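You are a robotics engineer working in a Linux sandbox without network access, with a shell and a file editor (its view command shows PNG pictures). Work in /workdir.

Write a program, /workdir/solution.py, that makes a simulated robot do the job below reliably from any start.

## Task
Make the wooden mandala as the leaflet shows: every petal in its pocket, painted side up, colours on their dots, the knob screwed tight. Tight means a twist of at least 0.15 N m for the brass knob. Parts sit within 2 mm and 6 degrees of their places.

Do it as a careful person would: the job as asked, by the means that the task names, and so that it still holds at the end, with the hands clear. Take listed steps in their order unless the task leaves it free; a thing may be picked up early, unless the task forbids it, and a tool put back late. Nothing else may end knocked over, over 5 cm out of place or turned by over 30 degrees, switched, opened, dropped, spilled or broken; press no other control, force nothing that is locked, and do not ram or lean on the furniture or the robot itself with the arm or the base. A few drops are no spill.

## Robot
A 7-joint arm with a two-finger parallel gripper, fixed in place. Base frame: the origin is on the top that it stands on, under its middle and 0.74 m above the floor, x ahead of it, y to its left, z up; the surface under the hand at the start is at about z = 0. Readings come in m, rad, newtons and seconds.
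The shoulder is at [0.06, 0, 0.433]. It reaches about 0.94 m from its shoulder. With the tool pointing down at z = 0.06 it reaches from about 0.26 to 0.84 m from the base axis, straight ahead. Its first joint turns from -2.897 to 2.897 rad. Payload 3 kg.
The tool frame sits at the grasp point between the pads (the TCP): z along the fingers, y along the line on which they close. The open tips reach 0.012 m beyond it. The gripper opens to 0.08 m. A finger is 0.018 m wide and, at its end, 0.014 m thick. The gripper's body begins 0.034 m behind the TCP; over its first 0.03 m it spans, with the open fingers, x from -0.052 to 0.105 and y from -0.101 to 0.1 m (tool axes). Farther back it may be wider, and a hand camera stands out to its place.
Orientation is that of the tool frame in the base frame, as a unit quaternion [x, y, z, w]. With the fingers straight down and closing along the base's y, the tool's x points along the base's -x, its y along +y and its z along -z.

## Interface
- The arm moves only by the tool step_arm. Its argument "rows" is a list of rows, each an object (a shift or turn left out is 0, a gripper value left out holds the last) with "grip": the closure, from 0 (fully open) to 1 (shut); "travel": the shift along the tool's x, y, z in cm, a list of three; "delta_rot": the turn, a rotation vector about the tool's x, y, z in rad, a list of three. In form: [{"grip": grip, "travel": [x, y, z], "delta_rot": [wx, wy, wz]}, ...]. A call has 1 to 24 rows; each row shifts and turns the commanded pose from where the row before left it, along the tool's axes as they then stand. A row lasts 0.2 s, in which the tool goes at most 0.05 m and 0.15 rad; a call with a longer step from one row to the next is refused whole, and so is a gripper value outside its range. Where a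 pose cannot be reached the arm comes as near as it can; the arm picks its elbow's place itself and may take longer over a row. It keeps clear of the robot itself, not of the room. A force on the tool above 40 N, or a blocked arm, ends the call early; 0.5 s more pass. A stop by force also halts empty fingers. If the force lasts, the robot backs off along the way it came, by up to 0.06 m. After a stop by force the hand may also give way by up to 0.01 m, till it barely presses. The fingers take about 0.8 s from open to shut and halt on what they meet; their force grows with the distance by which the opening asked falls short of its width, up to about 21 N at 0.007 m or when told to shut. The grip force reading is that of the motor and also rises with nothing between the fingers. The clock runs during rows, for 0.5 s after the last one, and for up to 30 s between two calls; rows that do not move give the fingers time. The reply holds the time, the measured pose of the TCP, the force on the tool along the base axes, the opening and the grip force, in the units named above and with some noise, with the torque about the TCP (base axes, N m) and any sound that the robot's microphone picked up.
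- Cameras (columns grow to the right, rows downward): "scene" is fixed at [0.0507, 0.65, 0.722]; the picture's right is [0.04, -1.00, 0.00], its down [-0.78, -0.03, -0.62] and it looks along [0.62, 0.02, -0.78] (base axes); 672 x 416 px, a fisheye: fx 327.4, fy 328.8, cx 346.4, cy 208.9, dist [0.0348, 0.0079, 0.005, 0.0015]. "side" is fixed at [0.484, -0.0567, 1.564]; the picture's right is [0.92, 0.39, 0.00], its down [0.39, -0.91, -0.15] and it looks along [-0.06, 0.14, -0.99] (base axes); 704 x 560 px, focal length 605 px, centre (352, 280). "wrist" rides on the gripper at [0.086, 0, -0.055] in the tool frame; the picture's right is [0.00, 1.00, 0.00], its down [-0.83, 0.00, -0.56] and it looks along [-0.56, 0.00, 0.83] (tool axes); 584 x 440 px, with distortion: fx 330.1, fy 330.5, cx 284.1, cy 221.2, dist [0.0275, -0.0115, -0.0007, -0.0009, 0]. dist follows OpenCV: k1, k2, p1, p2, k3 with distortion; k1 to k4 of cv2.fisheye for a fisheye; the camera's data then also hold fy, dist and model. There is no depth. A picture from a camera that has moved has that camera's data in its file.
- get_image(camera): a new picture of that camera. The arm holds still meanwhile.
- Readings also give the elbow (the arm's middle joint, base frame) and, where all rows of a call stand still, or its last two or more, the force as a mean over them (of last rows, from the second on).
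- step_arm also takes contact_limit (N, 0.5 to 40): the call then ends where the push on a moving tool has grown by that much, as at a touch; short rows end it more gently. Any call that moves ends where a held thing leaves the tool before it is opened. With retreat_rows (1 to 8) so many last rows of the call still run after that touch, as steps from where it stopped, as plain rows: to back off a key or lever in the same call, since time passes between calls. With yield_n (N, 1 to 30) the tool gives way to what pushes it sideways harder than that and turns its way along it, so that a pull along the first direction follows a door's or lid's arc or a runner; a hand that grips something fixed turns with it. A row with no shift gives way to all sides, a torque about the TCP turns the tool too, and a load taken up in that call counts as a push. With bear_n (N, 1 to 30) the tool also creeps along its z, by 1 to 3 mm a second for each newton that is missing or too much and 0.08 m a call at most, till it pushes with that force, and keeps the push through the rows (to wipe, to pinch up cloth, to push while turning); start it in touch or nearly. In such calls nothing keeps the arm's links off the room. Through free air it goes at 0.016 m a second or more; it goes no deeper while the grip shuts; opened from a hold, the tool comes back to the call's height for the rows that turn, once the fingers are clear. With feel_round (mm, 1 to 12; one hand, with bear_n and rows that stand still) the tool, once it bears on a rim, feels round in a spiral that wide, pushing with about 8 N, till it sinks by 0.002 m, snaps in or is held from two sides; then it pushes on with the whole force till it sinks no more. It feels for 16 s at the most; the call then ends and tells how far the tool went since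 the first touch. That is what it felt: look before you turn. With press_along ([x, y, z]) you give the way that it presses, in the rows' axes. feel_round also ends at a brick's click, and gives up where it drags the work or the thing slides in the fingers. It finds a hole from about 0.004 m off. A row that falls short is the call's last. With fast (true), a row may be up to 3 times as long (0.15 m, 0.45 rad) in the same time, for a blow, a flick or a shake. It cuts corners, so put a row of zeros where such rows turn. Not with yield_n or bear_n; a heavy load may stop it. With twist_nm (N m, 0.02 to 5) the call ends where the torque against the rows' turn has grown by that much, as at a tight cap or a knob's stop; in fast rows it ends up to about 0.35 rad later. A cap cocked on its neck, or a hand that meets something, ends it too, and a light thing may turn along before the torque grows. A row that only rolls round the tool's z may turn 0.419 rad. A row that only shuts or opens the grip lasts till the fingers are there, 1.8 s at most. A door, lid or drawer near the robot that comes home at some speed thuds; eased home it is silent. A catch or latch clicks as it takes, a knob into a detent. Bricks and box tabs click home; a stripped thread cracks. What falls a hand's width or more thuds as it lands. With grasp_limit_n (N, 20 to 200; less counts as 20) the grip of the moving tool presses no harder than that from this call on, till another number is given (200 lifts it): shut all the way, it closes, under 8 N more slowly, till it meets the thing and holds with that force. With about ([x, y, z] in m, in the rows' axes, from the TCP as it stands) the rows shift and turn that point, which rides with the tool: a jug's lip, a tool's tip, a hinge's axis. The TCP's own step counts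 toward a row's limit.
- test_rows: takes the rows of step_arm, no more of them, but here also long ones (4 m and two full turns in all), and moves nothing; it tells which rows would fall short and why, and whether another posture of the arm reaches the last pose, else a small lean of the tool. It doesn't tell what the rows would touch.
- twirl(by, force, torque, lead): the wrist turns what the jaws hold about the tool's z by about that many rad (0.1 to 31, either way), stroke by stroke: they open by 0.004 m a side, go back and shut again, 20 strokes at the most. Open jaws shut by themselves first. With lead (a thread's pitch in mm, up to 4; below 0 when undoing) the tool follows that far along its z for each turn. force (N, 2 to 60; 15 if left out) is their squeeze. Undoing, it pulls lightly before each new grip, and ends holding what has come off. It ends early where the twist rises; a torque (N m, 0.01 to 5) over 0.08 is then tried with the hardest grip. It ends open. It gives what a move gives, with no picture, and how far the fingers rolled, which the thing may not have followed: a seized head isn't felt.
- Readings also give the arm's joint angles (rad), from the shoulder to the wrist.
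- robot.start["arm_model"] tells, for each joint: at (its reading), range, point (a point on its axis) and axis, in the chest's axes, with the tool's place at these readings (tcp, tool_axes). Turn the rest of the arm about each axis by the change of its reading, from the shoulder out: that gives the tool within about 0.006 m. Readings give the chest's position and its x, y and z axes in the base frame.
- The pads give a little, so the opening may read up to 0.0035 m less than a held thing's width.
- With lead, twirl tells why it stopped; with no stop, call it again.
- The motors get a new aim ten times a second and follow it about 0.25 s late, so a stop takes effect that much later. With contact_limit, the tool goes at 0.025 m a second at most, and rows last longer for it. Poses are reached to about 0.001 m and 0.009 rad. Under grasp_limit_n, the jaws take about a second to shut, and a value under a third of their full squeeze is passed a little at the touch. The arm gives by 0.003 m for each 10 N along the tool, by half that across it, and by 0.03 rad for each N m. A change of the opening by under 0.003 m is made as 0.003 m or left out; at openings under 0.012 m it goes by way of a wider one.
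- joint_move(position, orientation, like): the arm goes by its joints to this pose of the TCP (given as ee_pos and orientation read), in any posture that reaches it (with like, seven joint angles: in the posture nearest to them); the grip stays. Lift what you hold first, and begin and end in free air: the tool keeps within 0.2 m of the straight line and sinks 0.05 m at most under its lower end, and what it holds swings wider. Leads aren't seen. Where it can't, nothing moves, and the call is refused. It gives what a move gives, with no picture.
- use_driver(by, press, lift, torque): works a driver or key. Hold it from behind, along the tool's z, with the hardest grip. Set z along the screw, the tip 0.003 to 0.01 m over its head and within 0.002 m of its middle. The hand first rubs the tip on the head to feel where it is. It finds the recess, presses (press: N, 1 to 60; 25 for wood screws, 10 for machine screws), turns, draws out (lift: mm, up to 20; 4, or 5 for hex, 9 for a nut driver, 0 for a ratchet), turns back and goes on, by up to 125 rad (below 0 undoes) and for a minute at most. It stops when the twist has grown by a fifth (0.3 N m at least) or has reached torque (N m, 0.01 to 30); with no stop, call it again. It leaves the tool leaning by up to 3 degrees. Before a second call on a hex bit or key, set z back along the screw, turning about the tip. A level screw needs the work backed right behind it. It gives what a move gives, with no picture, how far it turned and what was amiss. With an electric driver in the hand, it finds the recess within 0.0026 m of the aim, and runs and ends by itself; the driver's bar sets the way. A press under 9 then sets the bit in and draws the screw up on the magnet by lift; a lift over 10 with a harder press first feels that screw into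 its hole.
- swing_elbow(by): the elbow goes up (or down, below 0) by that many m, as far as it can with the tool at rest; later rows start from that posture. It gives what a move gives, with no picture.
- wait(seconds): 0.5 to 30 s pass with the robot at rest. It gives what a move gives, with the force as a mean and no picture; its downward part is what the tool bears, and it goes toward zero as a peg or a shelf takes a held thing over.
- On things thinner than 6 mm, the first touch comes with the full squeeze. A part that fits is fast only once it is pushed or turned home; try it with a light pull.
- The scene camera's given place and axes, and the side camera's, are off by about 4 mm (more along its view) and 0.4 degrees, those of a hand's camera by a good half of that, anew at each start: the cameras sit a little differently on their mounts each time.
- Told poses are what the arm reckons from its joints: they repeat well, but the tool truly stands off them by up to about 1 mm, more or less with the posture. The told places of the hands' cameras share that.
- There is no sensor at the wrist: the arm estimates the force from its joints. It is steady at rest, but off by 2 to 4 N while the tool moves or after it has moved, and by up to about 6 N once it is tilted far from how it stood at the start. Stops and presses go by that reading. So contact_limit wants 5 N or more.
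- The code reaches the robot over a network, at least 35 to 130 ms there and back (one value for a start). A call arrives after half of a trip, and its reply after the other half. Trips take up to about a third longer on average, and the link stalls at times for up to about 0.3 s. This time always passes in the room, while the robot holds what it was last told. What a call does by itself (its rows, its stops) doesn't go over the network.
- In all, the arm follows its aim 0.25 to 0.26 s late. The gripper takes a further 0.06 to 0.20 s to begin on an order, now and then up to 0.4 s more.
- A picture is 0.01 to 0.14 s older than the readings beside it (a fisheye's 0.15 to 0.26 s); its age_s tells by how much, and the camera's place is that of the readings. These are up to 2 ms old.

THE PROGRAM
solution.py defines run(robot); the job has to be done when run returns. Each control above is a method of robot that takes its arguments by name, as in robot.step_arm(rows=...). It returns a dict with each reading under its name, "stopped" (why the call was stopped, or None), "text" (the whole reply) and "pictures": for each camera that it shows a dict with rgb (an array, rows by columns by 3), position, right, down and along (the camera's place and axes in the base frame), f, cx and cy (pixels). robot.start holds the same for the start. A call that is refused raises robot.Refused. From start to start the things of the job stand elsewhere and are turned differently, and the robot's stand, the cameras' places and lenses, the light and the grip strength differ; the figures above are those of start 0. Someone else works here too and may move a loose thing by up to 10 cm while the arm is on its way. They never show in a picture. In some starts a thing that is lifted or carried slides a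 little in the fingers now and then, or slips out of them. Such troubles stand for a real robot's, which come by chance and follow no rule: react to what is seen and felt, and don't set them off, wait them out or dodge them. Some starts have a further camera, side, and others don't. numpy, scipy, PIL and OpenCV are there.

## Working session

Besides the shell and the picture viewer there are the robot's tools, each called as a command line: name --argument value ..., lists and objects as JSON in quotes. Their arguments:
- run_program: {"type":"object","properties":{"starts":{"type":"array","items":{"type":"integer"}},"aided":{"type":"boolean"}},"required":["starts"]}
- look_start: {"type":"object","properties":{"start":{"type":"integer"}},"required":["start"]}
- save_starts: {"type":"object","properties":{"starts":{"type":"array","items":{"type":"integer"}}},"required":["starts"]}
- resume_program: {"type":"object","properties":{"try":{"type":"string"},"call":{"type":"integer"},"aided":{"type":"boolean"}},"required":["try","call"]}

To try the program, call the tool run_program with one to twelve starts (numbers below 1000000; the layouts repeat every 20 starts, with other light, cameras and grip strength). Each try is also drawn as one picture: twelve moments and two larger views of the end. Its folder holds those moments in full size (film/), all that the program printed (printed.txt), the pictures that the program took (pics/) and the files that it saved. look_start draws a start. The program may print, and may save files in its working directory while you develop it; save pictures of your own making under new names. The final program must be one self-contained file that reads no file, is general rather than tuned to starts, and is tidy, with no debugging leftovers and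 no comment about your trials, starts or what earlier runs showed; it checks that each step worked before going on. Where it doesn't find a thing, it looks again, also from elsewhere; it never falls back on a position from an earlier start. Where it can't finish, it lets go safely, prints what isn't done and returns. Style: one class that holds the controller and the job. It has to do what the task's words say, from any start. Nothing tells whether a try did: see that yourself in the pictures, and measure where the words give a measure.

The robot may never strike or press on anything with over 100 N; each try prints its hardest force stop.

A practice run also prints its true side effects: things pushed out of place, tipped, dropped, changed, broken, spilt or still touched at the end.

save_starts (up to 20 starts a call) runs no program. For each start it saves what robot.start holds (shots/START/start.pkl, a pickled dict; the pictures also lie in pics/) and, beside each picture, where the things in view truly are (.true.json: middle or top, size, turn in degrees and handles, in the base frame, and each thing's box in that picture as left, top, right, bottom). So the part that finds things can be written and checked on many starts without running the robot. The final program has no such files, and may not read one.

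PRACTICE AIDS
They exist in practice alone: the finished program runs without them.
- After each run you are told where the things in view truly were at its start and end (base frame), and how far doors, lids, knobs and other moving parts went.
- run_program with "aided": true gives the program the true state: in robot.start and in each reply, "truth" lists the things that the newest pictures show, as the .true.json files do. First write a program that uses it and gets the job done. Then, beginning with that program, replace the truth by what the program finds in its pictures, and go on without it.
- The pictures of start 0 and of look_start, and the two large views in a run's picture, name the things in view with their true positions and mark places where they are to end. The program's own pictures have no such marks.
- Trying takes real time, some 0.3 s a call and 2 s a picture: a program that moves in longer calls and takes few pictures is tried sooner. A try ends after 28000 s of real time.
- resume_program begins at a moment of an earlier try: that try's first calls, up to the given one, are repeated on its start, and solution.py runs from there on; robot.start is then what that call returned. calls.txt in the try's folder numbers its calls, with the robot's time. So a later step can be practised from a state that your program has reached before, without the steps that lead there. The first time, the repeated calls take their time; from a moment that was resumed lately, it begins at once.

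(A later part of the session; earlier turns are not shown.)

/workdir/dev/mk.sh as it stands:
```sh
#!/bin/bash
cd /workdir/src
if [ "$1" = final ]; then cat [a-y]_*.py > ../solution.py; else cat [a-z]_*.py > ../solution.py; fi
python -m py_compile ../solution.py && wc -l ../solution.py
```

```bash
cd /workdir; sed -n 451,900p src/e_job.py
```

```text
            if any(item.name == wanted and item.misses < 3 for item in self.loose):
                return

    def locate(self, name):
        """A loose part of this name whose pose is known exactly, after as much looking as that takes; or None."""
        surveys = 0
        for _ in range(16):
            items = [item for item in self.loose if item.name == name and item.misses < 3]
            if not items:
                if surveys == 2:
                    return None
                surveys += 1
                self.survey(name)
                continue
            item = min(items, key=lambda item: (item.misses, not item.exact, apart(item.pose, self.tool)))
            if item.exact:
                return item
            view = self.look_at(item.pose[:3, 3] + 0.01 * UP, 0.19 + 0.03 * item.misses, vary=item.misses)
            item.misses += 1
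            if view is not None:
                near_board = apart(item.pose, self.board) < BOARD_RADIUS + 0.06
                if near_board:
                    self.track_board(view)
                self.note_parts(view, near_board, name)
            if not item.exact and any(item is other for other in self.loose):
                self.study(item)
            if item.exact:
                item.misses -= 1
        return None

    def sighting(self, item, view, point):
        """The outline of a part near a point as (view, extents, whole), without parts of like colour; or None."""
        alike = {'yellow', 'knob'} if item.name in ('yellow', 'knob') else {item.name}
        others = ([(seat.name, self.board @ seat.pose) for seat in self.seats if seat.filled]
                  + [(other.name, other.pose) for other in self.loose if other.exact and apart(other.pose, item.pose) > 0.015])
        view = self.behind_things(view)
        patch = patch_extents(covered(view, [carry(pose, KINDS[name].body) for name, pose in others if name in alike]),
                              item.name, point)
        return (view, *patch) if patch and patch[1].sum() >= 8 else None

    def study(self, item):
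        """Finds out how a part lies, on whichever side, from its outlines in pictures from several sides."""
        part, point, sightings = KINDS[item.name], item.pose[:3, 3] + 0.012 * UP, []
        for heading in self.rng.uniform(0, 2 * np.pi) + 2.2 * np.arange(4):
            view = self.look_at(point, 0.2, 0.5, heading + np.array([0, -0.5, 0.5, -1, 1]))
            sighting = view and self.sighting(item, view, point)
            if sighting:
                sightings.append(sighting)
                share, pose = fit_body(part, point, sightings)
                if len(sightings) > 1 and share > 1.3 - 0.22 * len(sightings):
                    break
        else:
            return
        faces = [pose, flipped(part, pose)]
        tops = [(view, face) for view, _, _ in sightings for face in faces if face[:3, 2] @ (view.camera[:3, 3] - face[:3, 3]) > 0.08]
        if part is KNOB:
            pose = max(faces, key=lambda face: sum(1 - 3 * shows_bore(view, top) for view, top in tops if top is face))
        else:
            prints = (measure_part(view, item.name, face, 0.004, ASKEW) for view, face in tops)
            likelier = max(faces, key=lambda face: face[:3, 2] @ (0.5 * self.facing * [1, 1, 0] - UP))
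            pose = next((face for face in prints if face is not None), likelier)
        item.pose, item.exact = at_rest(part, pose, self.level), True

    def confirm(self, item, view):
        """Measures a loose part again. True if it still lies where it was."""
        part, view = KINDS[item.name], self.behind_things(view)
        if lean_of(item.pose) >= TUMBLED:
            sighting = self.sighting(item, view, carry(item.pose, part.centre))
            if sighting and (np.abs(outline_errors(part, item.pose, [sighting])) < 5).mean() > 0.5:
                return True
        else:
            spread = (0.002, 0.002, 0.0003, 1e-3, 1e-3, 1e-3) if part is KNOB else RESTING
            share, pose = fit_part(view, item.name, item.pose, spread, (8, 4, 2))
            step = offset(item.pose, pose)
            fits = share > 0.72 and not shows_bore(view, pose) if part is KNOB else share > 0.6
            if fits and np.linalg.norm(step[:3]) < 0.004 and np.linalg.norm(step[3:]) < 0.1:
                item.pose = self.settled(view, item.name, pose)
                return True
        item.exact = False
        self.note_parts(view, apart(item.pose, self.board) < BOARD_RADIUS + 0.06, item.name)
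        return False

    def track_held(self, view):
        """Measures how the held part sits in the fingers. True if the picture shows it."""
        name, guess = self.held.name, self.tool @ self.held.pose
        spread = (0.002, 0.002, 0.0003, 1e-3, 1e-3, 1e-3) if name == 'knob' else (0.002, 0.002, 0.002, 0.05, 0.05, 0.05)
        share, pose = fit_part(view, name, guess, spread, (8, 4, 2))
        if share < 0.75 and name != 'knob':
            part = KINDS[name]
            found = [fit_part(view, name, search(view, grey, part.art, part.outline, nudge(guess, [0, 0, z, 0, pitch, 0]), 0.02,
                                                 0.001, np.linspace(-0.3, 0.3, 7), 3)[1], ASKEW, (10, 6, 3, 2))
                     for z, pitch in ((0, 0), (-0.006, 0), (0, 0.2), (0, -0.2))]
            share, pose = max(found, key=lambda fit: fit[0])
        if share < (0.35 if name == 'knob' else 0.7):
            return False
        self.held.pose = np.linalg.inv(self.tool) @ pose
        return True

    def sits(self, seat, view):
        """Whether a picture shows a part in its seat, flat and all the way down."""
        home = self.board @ seat.pose
        part = KINDS[seat.name]
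        above = [other for other in self.seats if other.filled and other.pose[2, 3] > seat.pose[2, 3]]
        view = covered(self.behind_things(view), [carry(self.board @ other.pose, KINDS[other.name].body) for other in above])
        spread = (2e-4, 2e-4, 0.003, 1e-3, 1e-3, 1e-3) if part is KNOB else (0.002, 0.002, 0.002, 0.05, 0.05, 0.05)
        share, pose = fit_part(view, seat.name, home, spread, (6, 3, 2))
        step = offset(home, pose)
        return (share > 0.7 and np.linalg.norm(step[:2]) < 0.0018 and abs(step[2]) < 0.0013
                and np.linalg.norm(step[3:5]) < 0.045 and (part.repeats > 1 or abs(step[5]) < 0.07))

    # ------------------------------------------------------------ handling

    def still_holds(self):
        """Whether the part is still between the fingers. If not, it is to be looked for below them."""
        if self.held and self.gap < 0.6 * self.held.gap:
            self.add_loose(self.held.name, self.tool)
            self.held = None
            self.set_gap(min(WIDEST, self.gap + 0.012))
        return self.held is not None

    def pick_up(self, item, plan):
        """Takes a part, if it still lies where it was. True once it hangs in the fingers."""
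        self.set_gap(plan.opening)
        tool = item.pose @ plan.grip
        if not self.travel(plan.start) or not self.confirm(item, self.look()):
            item.failed.append(tool)
            return False
        tool = item.pose @ plan.grip
        waiting = shifted(tool, plan.rise)
        self.glide(waiting)
        if self.feel_to(shifted(tool, 0.003 * UP)) and self.feel_to(tool) or np.linalg.norm(offset(self.tool, tool)[:3]) < 0.002:
            self.command('step_arm', rows=[{'grip': 1.0}])
            if -(0.6 * plan.width if plan.seat is None else 0.005) < self.gap - plan.width < 0.003:
                self.loose = [other for other in self.loose if other is not item]
                self.held = SimpleNamespace(name=item.name, gap=self.gap, pose=np.linalg.inv(self.tool) @ item.pose)
                self.held.pose[1, 3] = np.linalg.inv(plan.grip)[1, 3]
            else:
                self.set_gap(plan.opening)
        if self.held is None:
            item.failed.append(tool)
            item.exact = False
        self.back_out(waiting, 0.003)
        return self.still_holds()

    def let_go(self):
        """Opens the fingers just enough to free the part."""
        self.held = None
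        self.set_gap(self.gap + 0.005 + 0.035 * self.gap)

    def free_places(self, near, room=0.085):
        """Poses on bare table where a part is easy to take, the nearest to a pose first."""
        places = [carry(self.table, np.array([x, y, 0])) for x in np.arange(-0.3, 0.1, 0.04) for y in np.arange(-0.44, 0.45, 0.04)]
        places = [flat(*place[:2], self.level) for place in places
                  if 0.3 < np.linalg.norm((place - SHOULDER)[:2]) < 0.68 and distance(place + 0.08 * UP, self.walls) > 0.1]
        return sorted((place for place in places if apart(place, self.board) > BOARD_RADIUS + room - 0.015
                       and all(apart(place, item.pose) > room for item in self.loose)), key=lambda place: apart(place, near))

    def lower(self, pose):
        """Lowers the held part by feel onto the table, to a pose below the tool, and leaves it there."""
        waiting, tool = self.aim, pose @ np.linalg.inv(self.held.pose)
        self.feel_to(shifted(tool, 0.004 * UP))
        self.glide(shifted(tool, -0.001 * UP), 0.001, contact_limit=TOUCH)
        if self.still_holds():
            self.add_loose(self.held.name, self.tool @ self.held.pose)
            self.facing = pose[:3, 2]
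            self.rise(0.0005)
            self.let_go()
        self.back_out(waiting, 0.005)

    def put_down(self, pose):
        """Carries the held part to a pose on the table and lays it there. True once the hand is empty."""
        part, grip = KINDS[self.held.name], np.linalg.inv(self.held.pose)
        pose = grounded(part, pose, grip, self.level)
        end = self.stances(shifted(pose, 0.004 * UP), grip, part, self.gap + 0.007, self.things_near(pose), 0.002)
        if end is not None and self.take_stance(end) and self.still_holds():
            self.lower(pose)
        return not self.still_holds()

    def moved_to(self, part, pose, place, spin):
        """A part's pose on the table at a place: turned by spin, and levelled unless it has tumbled."""
        if lean_of(pose) < TUMBLED:
            return place @ flat(0, 0, 0, yaw_of(pose) + spin)
        turned = pose_of(place[:3, 3], turn(2, spin) @ pose[:3, :3])
        return shifted(turned, (self.level - carry(turned, part.body)[:, 2].min()) * UP)

    def lay_aside(self):
        """Frees the hand of what it holds, onto the nearest bare piece of table."""
        for place in self.free_places(self.tool)[:12]:
            for spin in (0, 1, -1):
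                if not self.still_holds() or self.put_down(
                        self.moved_to(KINDS[self.held.name], self.tool @ self.held.pose, place, spin)):
                    return

    def seats_for(self, name):
        """The empty seats of a part as (cost, pose, seat); those that are hard to reach are to be filled first."""
        return [(4 * np.linalg.norm((self.board @ seat.pose)[:2, 3] - SHOULDER[:2]) * (name == 'dotted'),
                 self.board @ seat.pose @ flat(0, 0, 0, 2 * np.pi * k / KINDS[name].repeats), seat)
                for seat in self.seats if seat.name == name and not seat.filled for k in range(KINDS[name].repeats)]

    def plan_roll(self, item):
        """A way to roll a tumbled part over where it lies; or None."""
        part, best = KINDS[item.name], None
        for cost, grip, width, after in rolls(part, item.pose, self.level):
            if best and cost > best.cost - 1.5:
                break
            plan = self.choose_grip(item, [(cost, grip, width)], [(0, after, None)])
            if (plan and (best is None or plan.cost < best.cost)
                    and can_follow(plan.start, tool_at(plan.end), self.walls + self.clutter())):
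                best = plan
        return best

    def next_step(self, item, enough=0.0):
        """A way to take a part to its seat or, if it has tumbled, to roll it over; or None."""
        if lean_of(item.pose) < TUMBLED:
            return self.choose_grip(item, grips(KINDS[item.name]), self.seats_for(item.name), enough)
        return self.plan_roll(item)

    def relay(self, item):
        """Moves a part from where its next step cannot be taken to a place where it can."""
        part, tumbled = KINDS[item.name], lean_of(item.pose) >= TUMBLED
        things = self.things_near(item.pose, item)
        ways = [(cost, grip, width) for cost, grip, width in rough_grips(part, item.pose)
                if self.stances(item.pose, grip, part, width + 0.005, things, 0.003)]
        spots = self.free_places(item.pose, 0.13 if tumbled else 0.085)[:24:3] + self.free_places(item.pose)[1::4]
        for place in spots if ways else []:
            poses = [self.moved_to(part, item.pose, place, k * np.pi / 4) for k in range(8 if tumbled or part.repeats == 1 else 1)]
            others, self.loose = self.loose, [other for other in self.loose if other is not item]
            onward = [(self.next_step(loose_part(item.name, pose), 2.5), pose) for pose in poses]
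            self.loose = others
            places = [(0.5 * plan.cost, shifted(pose, 0.002 * UP), None) for plan, pose in onward if plan]
            plan = places and self.choose_grip(item, ways, places)
            if plan:
                if self.pick_up(item, plan):
                    self.put_down(plan.pose)
                return
        if not item.misses or not self.drag(item):
            item.misses += 1
        item.exact = False
        self.loose = [other for other in self.loose if other.exact or other is item or apart(other.pose, item.pose) > 0.08]

    def drag(self, item):
        """Slides a part that the fingers cannot get round toward open table, with their tips pressed on its top.

        True if there was a way to try that."""
        part, things = KINDS[item.name], self.things_near(item.pose, item)[1:]
        body, middle = carry(item.pose, part.body), carry(item.pose, part.centre)
        ways = [way for way in 0.045 * turn(2, np.arange(16) * np.pi / 8)[:, :, 0]
                if distance(body + np.linspace(0.25 * way, way, 4)[:, None], things).min() > 0]
        ways.sort(key=lambda way: -min(distance(middle + way + 0.075 * UP, self.walls), distance(middle + way, things)))
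        plans = (self.choose_grip(item, touches(part, item.pose, way), [(0, shifted(item.pose, way), None)]) for way in ways[:6])
        plan = next((plan for plan in plans if plan), None)
        if plan is None:
            return False
        tool, way = item.pose @ plan.grip, plan.pose[:3, 3] - item.pose[:3, 3]
        item.failed.append(tool)
        self.set_gap(0)
        if self.travel(plan.start):
            if self.feel_to(shifted(tool, 0.003 * UP)):
                self.glide(shifted(tool, -0.0015 * UP), 0.001, contact_limit=2 * TOUCH)
                self.glide(shifted(self.aim, way), 0.006, contact_limit=3 * TOUCH)
                item.pose = plan.pose
            self.back_out(shifted(self.aim, plan.rise), 0.004)
        return True

    def turn_over(self, item):
        """Rolls a tumbled part a quarter turn toward lying face up, or brings it to where that can be done."""
        lean, low = lean_of(item.pose), carry(item.pose, KINDS[item.name].body)[:, 2].min()
        rests = low < self.level + 0.004 and (abs(lean - np.pi / 2) < 0.25 or lean > (2.3 if item.name == 'knob' else 3.0))
        plan = rests and self.plan_roll(item)
        if not plan:
            self.relay(item)
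        elif self.pick_up(item, plan) and self.glide(shifted(plan.pose @ plan.grip, plan.fall)) and self.still_holds():
            self.put_down(plan.pose)

    def insert(self, plan):
        """Lowers the held part into its seat. True if it is in; the knob then stands on its stud, still held."""
        seat, home, entry = plan.seat, np.linalg.inv(self.board) @ plan.pose, self.entry(plan.seat)
        if not self.travel(plan.end):
            return False
        for x, y in ((0, 0), (0, 0), (0.6, 0), (-0.6, 0), (0, 0.6), (0, -0.6), (1.1, 0), (-1.1, 0)):
            if not self.still_holds():
                return False
            view = self.look()
            if not self.track_held(view):
                return False
            if not self.track_board(view):
                self.regain_board()
            if not self.still_holds():
                return False
            pose, grip = self.board @ home @ flat(x / 1000, y / 1000, 0), np.linalg.inv(self.held.pose)
            end = self.stances(shifted(pose, 0.001 * UP), grip, KINDS[seat.name], self.gap + 0.007, self.things_near(pose),
                               entry + 0.001)
            if end is None:
                return False
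            goal = pose @ grip
            waiting = shifted(goal, end.rise)
            if np.linalg.norm(offset(self.tool, waiting) * [10, 10, 10, 1, 1, 1]) > 0.15:
                if not self.take_stance(end):
                    return False
                continue
            if self.glide(waiting) and self.close_in(shifted(goal, (entry + 0.0015) * UP)):
                self.feel_to(shifted(self.aim, (goal[2, 3] + 0.0007 - self.tool[2, 3]) * UP), 0.001)
                short = self.tool[2, 3] - goal[2, 3]
                if self.still_holds() and short < entry + (0.002 if seat.name == 'knob' else -0.0025):
                    if seat.name != 'knob':
                        self.let_go()
                        self.back_out(waiting, entry)
                    return True
            self.back_out(waiting, 0.003)
        return False

    def over_stud(self, height, spin=0.0):
        """The tool's pose upright over the stud, at its present heading but for a turn by spin."""
        return pose_of(self.board[:3, 3] + height * UP, pointing_down(yaw_of(self.aim) + np.pi - spin))

    def stroke(self, height, angle, squeeze):
        """Turns the knob by an angle with a squeeze so light that the fingers slip where it is tight."""
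        self.command('step_arm', rows=[{'grip': 1.0}], grasp_limit_n=squeeze)
        self.glide(self.over_stud(height, angle))
        self.command('step_arm', rows=[{'grip': 1 - KNOB_CLEAR / WIDEST}], grasp_limit_n=200)

    def regrip(self, height):
        """Brings the open fingers round the knob, wherever it has drawn the board, with room to turn on."""
        self.track_board(self.look())
        self.glide(self.over_stud(height, np.clip(-1.2 - self.joints[6], -2.4, 2.4)))

    def twirl(self, by, torque):
        """Turns the knob by feel, and ends with open fingers. Tells whether it is 'firm', 'free' or 'gone'."""
        self.command('twirl', by=by, force=20, torque=torque, lead=np.sign(by) * KNOB_PITCH)
        self.aim, text = self.tool, self.reading['text']
        self.set_gap(max(self.gap, KNOB_CLEAR))
        return 'firm' if 'rose to the torque' in text else 'gone' if 'shut on nothing' in text else 'free'

    def screw_down(self, seat):
        """Turns the knob, which stands on the stud, till it is down and tight. False if it has left the stud."""
        low, height = seat.pose[2, 3] + self.held.pose[2, 3] + 0.0012, self.tool[2, 3] - self.level
        self.held = None
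        for angle in [np.clip(1.0 - self.joints[6], 0.5, 2.4)] + [2.4] * 14:
            height = max(low, height - angle * KNOB_PITCH / 2000 / np.pi)
            self.stroke(height, angle, 20)
            self.glide(self.over_stud(height, -2.4))
        for attempt in range(3):
            for _ in range(6):
                self.regrip(low)
                state = self.twirl(3.0, KNOB_TORQUE)
                if state != 'free':
                    break
            if state == 'firm':
                self.regrip(low)
                self.stroke(low, 0.45, 25)
            self.rise(LIFT)
            above = self.joints
            if state == 'gone':
                return False
            if self.verify(seat) and state == 'firm':
                return True
            if attempt == 2 or not self.travel(above):
                break
            self.set_gap(KNOB_CLEAR + 0.01)
            self.glide(self.over_stud(low + 0.03))
            self.feel_to(self.over_stud(low))
            self.twirl(-3.0, 0.4)
        seat.filled = False
        raise RuntimeError('I cannot get the knob down and tight')

    def verify(self, seat):
        """Whether a part is seen to sit in its seat, from where the hand is or else from two other sides."""
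        seat.filled = True
        for attempt in range(3):
            view = self.look_at((self.board @ seat.pose)[:3, 3], 0.2, 0.6, vary=2 * attempt) if attempt else self.look()
            if view is not None and not self.track_board(view):
                view = self.regain_board()
            if view is not None and self.sits(seat, view):
                return True
        seat.filled = False
        return False

    def fit(self, name):
        """Brings one part of this name into its seat. True once it is seen to sit there."""
        for item in self.loose:
            item.misses = min(item.misses, 1)
        for _ in range(14):
            item = self.locate(name)
            if item is None:
                return False
            if lean_of(item.pose) >= TUMBLED:
                self.turn_over(item)
            elif (plan := self.next_step(item)) is None:
                self.relay(item)
            elif self.pick_up(item, plan) and self.insert(plan):
                if self.screw_down(plan.seat) if name == 'knob' else self.verify(plan.seat):
                    return True
                self.add_loose(name, plan.pose)
            if self.still_holds():
                self.lay_aside()
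        return False

    def review(self):
        """Looks over all that is seated, and takes what has left its seat for loose again."""
        view = self.look_at(self.board[:3, 3], 0.27, 0.0)
        if view is None or not self.track_board(view):
            view = self.regain_board()
        for seat in [seat for seat in self.seats if seat.filled and not self.sits(seat, view)]:
            if not self.verify(seat):
                self.add_loose(seat.name, self.board @ seat.pose)

    def missing(self, step):
        """The names of the empty seats that belong to a step of the leaflet."""
        return [name for name in step for seat in self.seats if seat.name == name and not seat.filled]

    def build(self):
        """Gets to know the table, then goes through the leaflet; no step is begun before those ahead of it are done."""
        self.rise(max(0.0, 0.42 - self.tool[2, 3]))
        view, self.board = self.find_board()
        view = self.find_leaflet(view)
        self.calibrate()
        self.measure_leaflet(view, self.table)
        self.survey()
        for _ in range(len(LEAFLET_STEPS) + 3):
            names = next((names for names in map(self.missing, LEAFLET_STEPS) if names), None)
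            if names is None:
                return
            for name in names:
                self.fit(name)
            if names[0] not in ('disc', 'knob'):
                self.review()

    def run(self):
        try:
            self.build()
        except RuntimeError as trouble:
            print(f'{trouble}.')
        if self.still_holds():
            self.lay_aside()
        self.rise(0.05)
        missing = self.missing(KINDS) if self.seats else list(KINDS)
        print('Not done; still to be fitted: ' + ', '.join(missing) if missing else 'The mandala is done.')


def run(robot):
    Mandala(robot).run()
```

```bash
cd /workdir; cat src/z_debug.py; cat dev/ev.sh; cat dev/p1.py; cat dev/p6.py
```

```text
# ---------------------------------------------------------------- DEBUG (not part of the final program)
import pickle as _pickle, time as _time, traceback as _tb, functools as _ft
_LOG = []
_T = open('trace.txt', 'w')
_depth = [0]
np.set_printoptions(suppress=True, linewidth=200, precision=4)
def _fmt(x):
    if isinstance(x, np.ndarray) and x.shape == (4, 4): return f'<{x[0,3]*1e3:.1f} {x[1,3]*1e3:.1f} {x[2,3]*1e3:.1f} y{np.degrees(yaw_of(x)):.1f} l{np.degrees(lean_of(x)):.1f}>'
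    if isinstance(x, np.ndarray): return str(np.round(x, 3)) if x.size < 9 else 'arr'
    if isinstance(x, SimpleNamespace):
        if hasattr(x, 'rgb'): return 'view'
        return '{' + ' '.join(f'{k}={_fmt(v)}' for k, v in vars(x).items() if k not in ('failed', 'start', 'end', 'seat')) + '}'
    if isinstance(x, (list, tuple)): return '[' + ' '.join(_fmt(v) for v in x) + ']' if len(x) < 5 else f'list{len(x)}'
    if isinstance(x, (float, np.floating)): return f'{x:.4g}'
    return str(x)
def _say(*a):
    _T.write('  ' * _depth[0] + ' '.join(str(x) for x in a) + '\n'); _T.flush()
def _wrap(name):
    f = getattr(Mandala, name)
    @_ft.wraps(f)
    def g(self, *a, **k):
        t = _time.process_time()
        if name in _BIG: _say(f'> {name}', *map(_fmt, a), f'@{self.reading["clock"]}')
        _depth[0] += 1
        try: r = f(self, *a, **k)
        finally: _depth[0] -= 1
        extra = ''
        if name == 'study': extra = _fmt(a[0])
        if name == 'track_board': extra = _fmt(self.board)
        if name == 'track_held' and self.held: extra = _fmt(self.held.pose) + ' world ' + _fmt(self.tool @ self.held.pose)
        if name == 'feel_to' and r: return r
        if name in ('next_step', 'plan_roll') and not any(a[0] is i for i in self.loose): return r
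        if name == 'pick_up' and self.held: extra = _fmt(self.held.pose)
        if name == 'close_in': extra = str(np.round(np.r_[self.tool[:3, 3] - a[0][:3, 3], offset(a[0], self.tool)[3:]] * 1e3, 2))
        if name == 'calibrate': extra = f'{self.mount*1e3} {_fmt(self.board)} {[s.name for s in self.seats[:7]]}'
        if name in ('note_parts',): extra = ' '.join(f'{i.name}{"*"*i.exact}({i.pose[0,3]*1e3:.0f},{i.pose[1,3]*1e3:.0f})' for i in self.loose)
        _say(f'{"<" if name in _BIG else "-"} {name}', *([] if name in _BIG else map(_fmt, a)), '=', _fmt(r), extra, f'cpu {_time.process_time()-t:.1f}')
        return r
    setattr(Mandala, name, g)
_BIG = [n for n in ('fit', 'locate', 'relay', 'pick_up', 'insert', 'screw_down', 'lay_aside', 'survey', 'calibrate', 'find_board', 'find_leaflet', 'put_down', 'review', 'drag', 'turn_over', 'verify', 'fetch', 'regain_board', 'tighten', 'study') if hasattr(Mandala, n)]
for _n in _BIG + [n for n in ('next_step', 'plan_roll', 'look_at', 'travel', 'track_board', 'track_held', 'sits', 'confirm', 'note_parts', 'close_in', 'feel_to') if hasattr(Mandala, n)]: _wrap(_n)
_fp = fit_part
def fit_part(view, name, guess, *a, **k):
    r = _fp(view, name, guess, *a, **k)
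    _say('  fit', name, f'{r[0]:.2f}', _fmt(r[1]), np.round(offset(guess, r[1]) * 1e3, 1))
    return r
_fb = fit_body
def fit_body(part, point, S):
    r = _fb(part, point, S)
    _say('  body', len(S), f'{r[0]:.2f}', np.round(carry(r[1], np.array([0, 0, part.height / 2])) * 1e3, 1), _fmt(r[1]))
    return r
def _truth(r, *names):
    t = r.get_image(camera='wrist').get('truth') or []
    t = t['things'] if isinstance(t, dict) else t
    return [(x['name'], x['centre'], x['yaw'], x['tilt']) for x in t if any(n in x['name'] for n in names)]
def _restore(job, run):
    st = _pickle.load(open(f'/workdir/runs/{run}/state.pkl', 'rb'))
    for k, v in st.items():
        if k not in ('aim', 'loose', 'held'): setattr(job, k, v)
    job.loose = [SimpleNamespace(**i) for i in st['loose']]
class _Robot:
    def __init__(s, r): s.r = r; s.start = r.start; s.Refused = r.Refused; s.last = r.start; s.n = 0
    def __getattr__(s, name):
        def call(**k):
            if s.n > 1300: raise KeyboardInterrupt('too many calls')
            try: r = getattr(s.r, name)(**k)
            except s.r.Refused as e: _say('  REFUSED', name, str(e)[:200]); s.n += 1; raise
            s.n += 1
            if name == 'get_image':
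                _LOG.append((s.n, {k: v for k, v in s.last.items() if k != 'pictures'}, r['pictures']['wrist'], r.get('truth'))); _say(f'  pic {len(_LOG)-1} call {s.n}')
            else:
                s.last = r
                if r['stopped'] or name not in ('step_arm', 'joint_move') or 'thud' in r['text'] or 'sound' in r['text']:
                    rest = [l for l in r['text'].split('\n') if l.split(':')[0] not in ('clock', 'ee_pos', 'orientation', 'force', 'moment', 'finger_gap', 'grasp_force', 'joint angles', 'elbow', 'chest position', 'chest axes', "joints allow a turn about the tool's z of")]
                    _say(f'  call {s.n}', name, r['ee_pos'], 'F', r['force'], r['moment'], 'gap', r['finger_gap'], r['grasp_force'], str(r['stopped'])[:70], str(rest)[:330] if name != 'step_arm' or 'changed by as much' not in r['text'] else '')
                if name == 'joint_move' and np.abs(np.array(r['joint angles']) - k['like']).max() > 0.12 and not r['stopped']: _say('  posture off', np.round(np.array(r['joint angles']) - k['like'], 2), np.round(k['like'], 2))
                if name == 'step_arm' and k['rows'][0].get('grip') == 1.0: _say('  shut', r['finger_gap'], r['grasp_force'])
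            return r
        return call
def run(robot):
    r = _Robot(robot); job = Mandala(r)
    import os
    try:
        if os.path.exists('/workdir/dev/EXP.py'): exec(open('/workdir/dev/EXP.py').read(), globals()); experiment(job, r)
        else: job.run()
    except KeyboardInterrupt: _say('CAP'); print('CAP')
    except Exception: _say(_tb.format_exc()); raise
    finally:
        _pickle.dump(_LOG, open('log.pkl', 'wb')); _pickle.dump({k: [vars(i) for i in v] if k == 'loose' else v for k, v in vars(job).items() if k not in ('robot', 'reading')}, open('state.pkl', 'wb'))
#!/bin/bash
# events of runs
for d in "$@"; do d=$(basename $d); echo "== $d: $(cat /workdir/runs/$d/printed.txt | tail -2 | tr '\n' ' ')"; grep -n "call [0-9]* [a-z_]* \[\|= False\|= None  cpu.*locate\|> relay\|> lay_aside\|> regain\|> survey \w\|Error\|> turn_over\|> review\|> hunt" /workdir/runs/$d/trace.txt | grep -v "feel_to.*= False\|note_parts\|twirl.* None \[" | sed 's/  */ /g; s/stopped in row/row/; s/the force on the tool changed by as much as was aske.*/TOUCH/; s/{name=\([a-z]*\)[^}]*}/\1/g; s/{[^}]*}//g; s/ F \[.*\] gap/ gap/; s/cpu.*//; s/ \[.mean force.*rolled/ rolled/; s/step_arm //; s/, .stopped.*//' | cut -c1-${W:-130} | head -${N:-40}; done
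from lib import *
# offline planning check on all layouts, with true poses and a fake arm
LAY=pickle.load(open('layouts.pkl','rb')); NAME=lambda t:t['name'].split()[0 if 'petal' in t['name'] else 1]
class Fake:
    Refused=KeyError
    def __init__(s): s.start=s.make(np.array([0,0,0,2.2,0,.9,0.]),.08); s.moves=0
    def make(s,q,gap):
        T=tool_at(q); s.q=q; s.gap=gap; return {'ee_pos':T[:3,3],'orientation':Rotation.from_matrix(T[:3,:3]).as_quat(),'joint angles':q,'finger_gap':gap,'stopped':None}
    def joint_move(s,position,orientation,like): s.moves+=1; s.top=max(getattr(s,'top',0),position[2]); return s.make(np.array(like),s.gap)
    def step_arm(s,rows,**k): return s.make(s.q,.08*(1-rows[0]['grip']) if 'grip' in rows[0] else s.gap)
def addl(j,name,pose,exact): j.loose.append(loose_part(name,pose,exact)); return j.loose[-1]
def setup(n):
    r=Fake(); j=Mandala(r); B,L=LAY[n]; j.board=flat(*B[:2,3],0,yaw_of(L)-np.pi/7); j.table=pose=L
    fences = [((1, 0, 0), TABLE_BACK), ((0, 1, 0), TABLE_SIDE), ((0, -1, 0), TABLE_SIDE)]
    j.walls = j.walls + [solid(carry(pose, SHEET))] + [np.array([np.r_[-pose[:3, :3] @ way, pose[:3, :3] @ way @ pose[:3, 3] + far]], np.float32) for way, far in fences]
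    places=[(c,2*k+1,OUTER_SEAT,POCKET_FLOOR) for k,c in enumerate('red pink purple blue green yellow orange'.split())]+[('dotted',2*k,INNER_SEAT,POCKET_FLOOR) for k in range(7)]+[('disc',0,0,HUB_TOP),('knob',0,0,.048)]
    j.seats=[SimpleNamespace(name=name, pose=flat(0, 0, 0, k * np.pi / POCKETS) @ flat(radius, 0, z), filled=False) for name,k,radius,z in places]
    for t in truth(n): addl(j,NAME(t),flat(*t['centre'][:2],0,np.radians(t['yaw'])),True)
    return r,j
def go(j,r,item,plan):
    j.set_gap(plan.opening); r.moves=0; ok1=j.travel(plan.start); m1=r.moves; r.moves=0; r.top=0
    j.held=SimpleNamespace(name=item.name,pose=np.linalg.inv(plan.grip),gap=plan.width); j.set_gap(plan.width); j.loose=[o for o in j.loose if o is not item]
    ok2=j.travel(plan.end); j.held=None
    return f'{np.pi-lean_of(plan.grip):.2f}'+('' if ok1 else ' NOWAY1')+('' if ok2 else ' NOWAY2')+(f' h{r.top:.2f}' if r.top>.14 else '')
if __name__=='__main__':
  for n in map(int,sys.argv[1:]):
    r,j=setup(n); out=[]; t0=time.time()
    for step in LEAFLET_STEPS:
        for name in j.missing(step):
            item=min([i for i in j.loose if i.name==name],key=lambda i:apart(i.pose,j.tool))
            plan=j.next_step(item); s=name[:3]+' '
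            if plan is None:
                res=[]; j.pick_up=lambda item,plan:res.append(plan); j.relay(item)
                if not res: out.append(s+f'IMPOSSIBLE{item.pose[:2,3]}'); j.loose=[o for o in j.loose if o is not item]; continue
                s+='RELAY '+go(j,r,item,res[0])+' > '; item=addl(j,name,res[0].pose,True); plan=j.next_step(item)
            s+=go(j,r,item,plan); plan.seat.filled=True
            if s[4:]!='0.00': out.append(s)
    print(n,f'{time.time()-t0:.0f}s',' | '.join(out),flush=True)
from p1 import *
rng=np.random.default_rng(int(sys.argv[1]))
for trial in range(int(sys.argv[2])):
    r,j=setup(rng.choice([18,2,17,0,1,5,11]))
    name=rng.choice(['purple','purple','dotted','dotted','disc','knob'])
    d=rng.uniform(0.0,.035); k=rng.integers(4)
    xy=[(.147+d,rng.uniform(-.08,.08)),(.147+d,rng.uniform(-.13,.22)),(rng.uniform(0,.147),-.13-d),(rng.uniform(0,.147),.22+d)][k]
    pose=flat(*xy,0,rng.uniform(-3.14,3.14))
    j.loose=[o for o in j.loose if apart(o.pose,pose)>.07]
    if apart(pose,j.board)<.18: continue
    item=addl(j,name,pose,True); t0=time.time(); item.misses=1
    plan=j.next_step(item); s=f'{d*1e3:.0f} {name} {pose[0,3]*1e3:.0f} {pose[1,3]*1e3:.0f} y{np.degrees(yaw_of(pose)):.0f}: '
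    if plan is None:
        res=[]; j.pick_up=lambda item,plan:res.append(plan); tr=j.travel; ok=[]
        j.travel=lambda q:(ok.append(tr(q)),False)[1]; j.relay(item); j.travel=tr
        if not res: print(s,f'DRAG {ok} tilt {np.pi-lean_of(item.failed[-1]):.2f}' if ok else 'IMPOSSIBLE',f'{time.time()-t0:.0f}s',flush=True); continue
        plan=res[0]; s+='RELAY '
    o=go(j,r,item,plan)
    if 'NOWAY' in o: print(s,o)
```

```bash
cd /workdir; ls dev/EXP.py 2>/dev/null; dev/mk.sh
```

```text
1837 ../solution.py
```

run_program --starts '[122]'

```text
start 122: the program ran to its end; ended at 927 s after 590 calls; force stops 0; side effects: none; picture: runs/032_start122/film.png
truly, at the start (base frame, m): red petal middle [0.374, 0.018, 0.008], turned -143.0 degrees; orange petal middle [0.013, -0.203, 0.008], turned -134.0 degrees; yellow petal middle [0.654, -0.11, 0.008], turned -102.0 degrees; green petal middle [0.181, -0.288, 0.008], turned -65.0 degrees; blue petal middle [0.715, -0.45, 0.008], turned -115.0 degrees; purple petal middle [0.185, 0.0, 0.008], turned -108.0 degrees; pink petal middle [0.743, -0.13, 0.008], turned 13.0 degrees; dotted petal middle [0.716, 0.017, 0.01], turned -4.0 degrees; dotted petal middle [0.161, -0.13, 0.01], turned -52.0 degrees; dotted petal middle [0.848, -0.155, 0.01], turned -16.0 degrees; dotted petal middle [0.101, -0.221, 0.01], turned 133.0 degrees; dotted petal middle [0.846, -0.283, 0.01], turned -128.0 degrees; dotted petal middle [0.002, -0.441, 0.01], turned -86.0 degrees; dotted petal middle [0.565, -0.217, 0.01], turned -29.0 degrees; scalloped disc middle [-0.051, -0.308, 0.006], turned -161.0 degrees; brass knob middle [0.091, -0.456, 0.009], turned 141.0 degrees
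truly, at the end (base frame, m): red petal middle [0.37, -0.303, 0.025], turned -90.0 degrees; orange petal middle [0.292, -0.265, 0.025], turned -141.0 degrees; yellow petal middle [0.273, -0.18, 0.025], turned 167.0 degrees; green petal middle [0.327, -0.112, 0.025], turned 116.0 degrees; blue petal middle [0.415, -0.111, 0.025], turned 64.0 degrees; purple petal middle [0.468, -0.18, 0.025], turned 13.0 degrees; pink petal middle [0.449, -0.265, 0.025], turned -39.0 degrees; dotted petal middle [0.349, -0.246, 0.027], turned -116.0 degrees; dotted petal middle [0.392, -0.247, 0.027], turned -64.0 degrees; dotted petal middle [0.323, -0.213, 0.027], turned -167.0 degrees; dotted petal middle [0.332, -0.172, 0.027], turned 142.0 degrees; dotted petal middle [0.37, -0.153, 0.027], turned 90.0 degrees; dotted petal middle [0.418, -0.213, 0.027], turned -13.0 degrees; dotted petal middle [0.409, -0.172, 0.027], turned 38.0 degrees; scalloped disc middle [0.37, -0.203, 0.042], turned -77.0 degrees; brass knob middle [0.371, -0.203, 0.057], turned 115.0 degrees
The mandala is done.
```

```bash
cd /workdir; N=60 W=170 dev/ev.sh runs/032_*; grep -c REFUSED runs/032_start122/trace.txt; grep -n "twirl" runs/032_start122/trace.txt | cut -c1-520; ls runs/032_start122
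```

```text
== 032_start122: The mandala is done. 
189:> review @163.8
242: > relay purple @196.2
320:> review @298.7
328: - sits blue view = False 
392: call 256 [0.3316, -0.1719, 0.0389] gap 0.0221 43.1 row 8: TOUCH
486: < insert = False 
487: > lay_aside @429.3
571: > relay dotted @506.0
600: call 403 [0.69, -0.2566, 0.0704] gap 0.0 33.0 row 3: the held thing left the tool; the commanded pose is ['stopped in row 3: the held thing left the tool; the comman
601: < pick_up = False 
626: call 425 [0.3698, -0.1531, 0.0422] gap 0.0221 43.3 row 4: TOUCH
627: call 426 [0.3698, -0.153, 0.0422] gap 0.0221 42.8 row 2: TOUCH
634: call 435 [0.3702, -0.151, 0.0411] gap 0.0221 42.0 row 5: TOUCH
635: call 436 [0.3704, -0.1505, 0.0403] gap 0.0221 43.6 row 4: TOUCH
650:> review @594.4
656: - sits purple view = False 
658: - sits blue view = False 
687: - sits purple view = False 
727: call 474 [0.3709, -0.2022, 0.0503] gap 0.0554 43.0 row 22: the force on the tool changed by as much as was ask 
740: > relay knob @639.1
751: call 495 [0.6084, -0.2573, 0.0183] gap 0.0262 42.8 row 2: TOUCH
778: call 518 [0.3699, -0.2023, 0.0689] gap 0.0262 43.5 row 4: TOUCH
779: call 519 [0.3699, -0.2023, 0.0689] gap 0.0262 42.8 row 4: TOUCH
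800: call 582 twirl [0.3709, -0.2023, 0.0685] gap 0.0422 0.0 the twist at the wrist rose to the torque asked for rolled: 2.286', 'strokes: 3'
0
800:      call 582 twirl [0.3709, -0.2023, 0.0685] F [3.2, -1.5, -2.2] [0.47, 0.32, 0.08] gap 0.0422 0.0 the twist at the wrist rose to the torque asked for ['mean force: [3.26, -1.44, -2.14]', 'fingers rolled: 2.286', 'strokes: 3', 'stopped: the twist at the wrist rose to the torque asked for']
calls.txt
film
film.png
log.pkl
pics
printed.txt
solution.py
state.pkl
trace.txt
```

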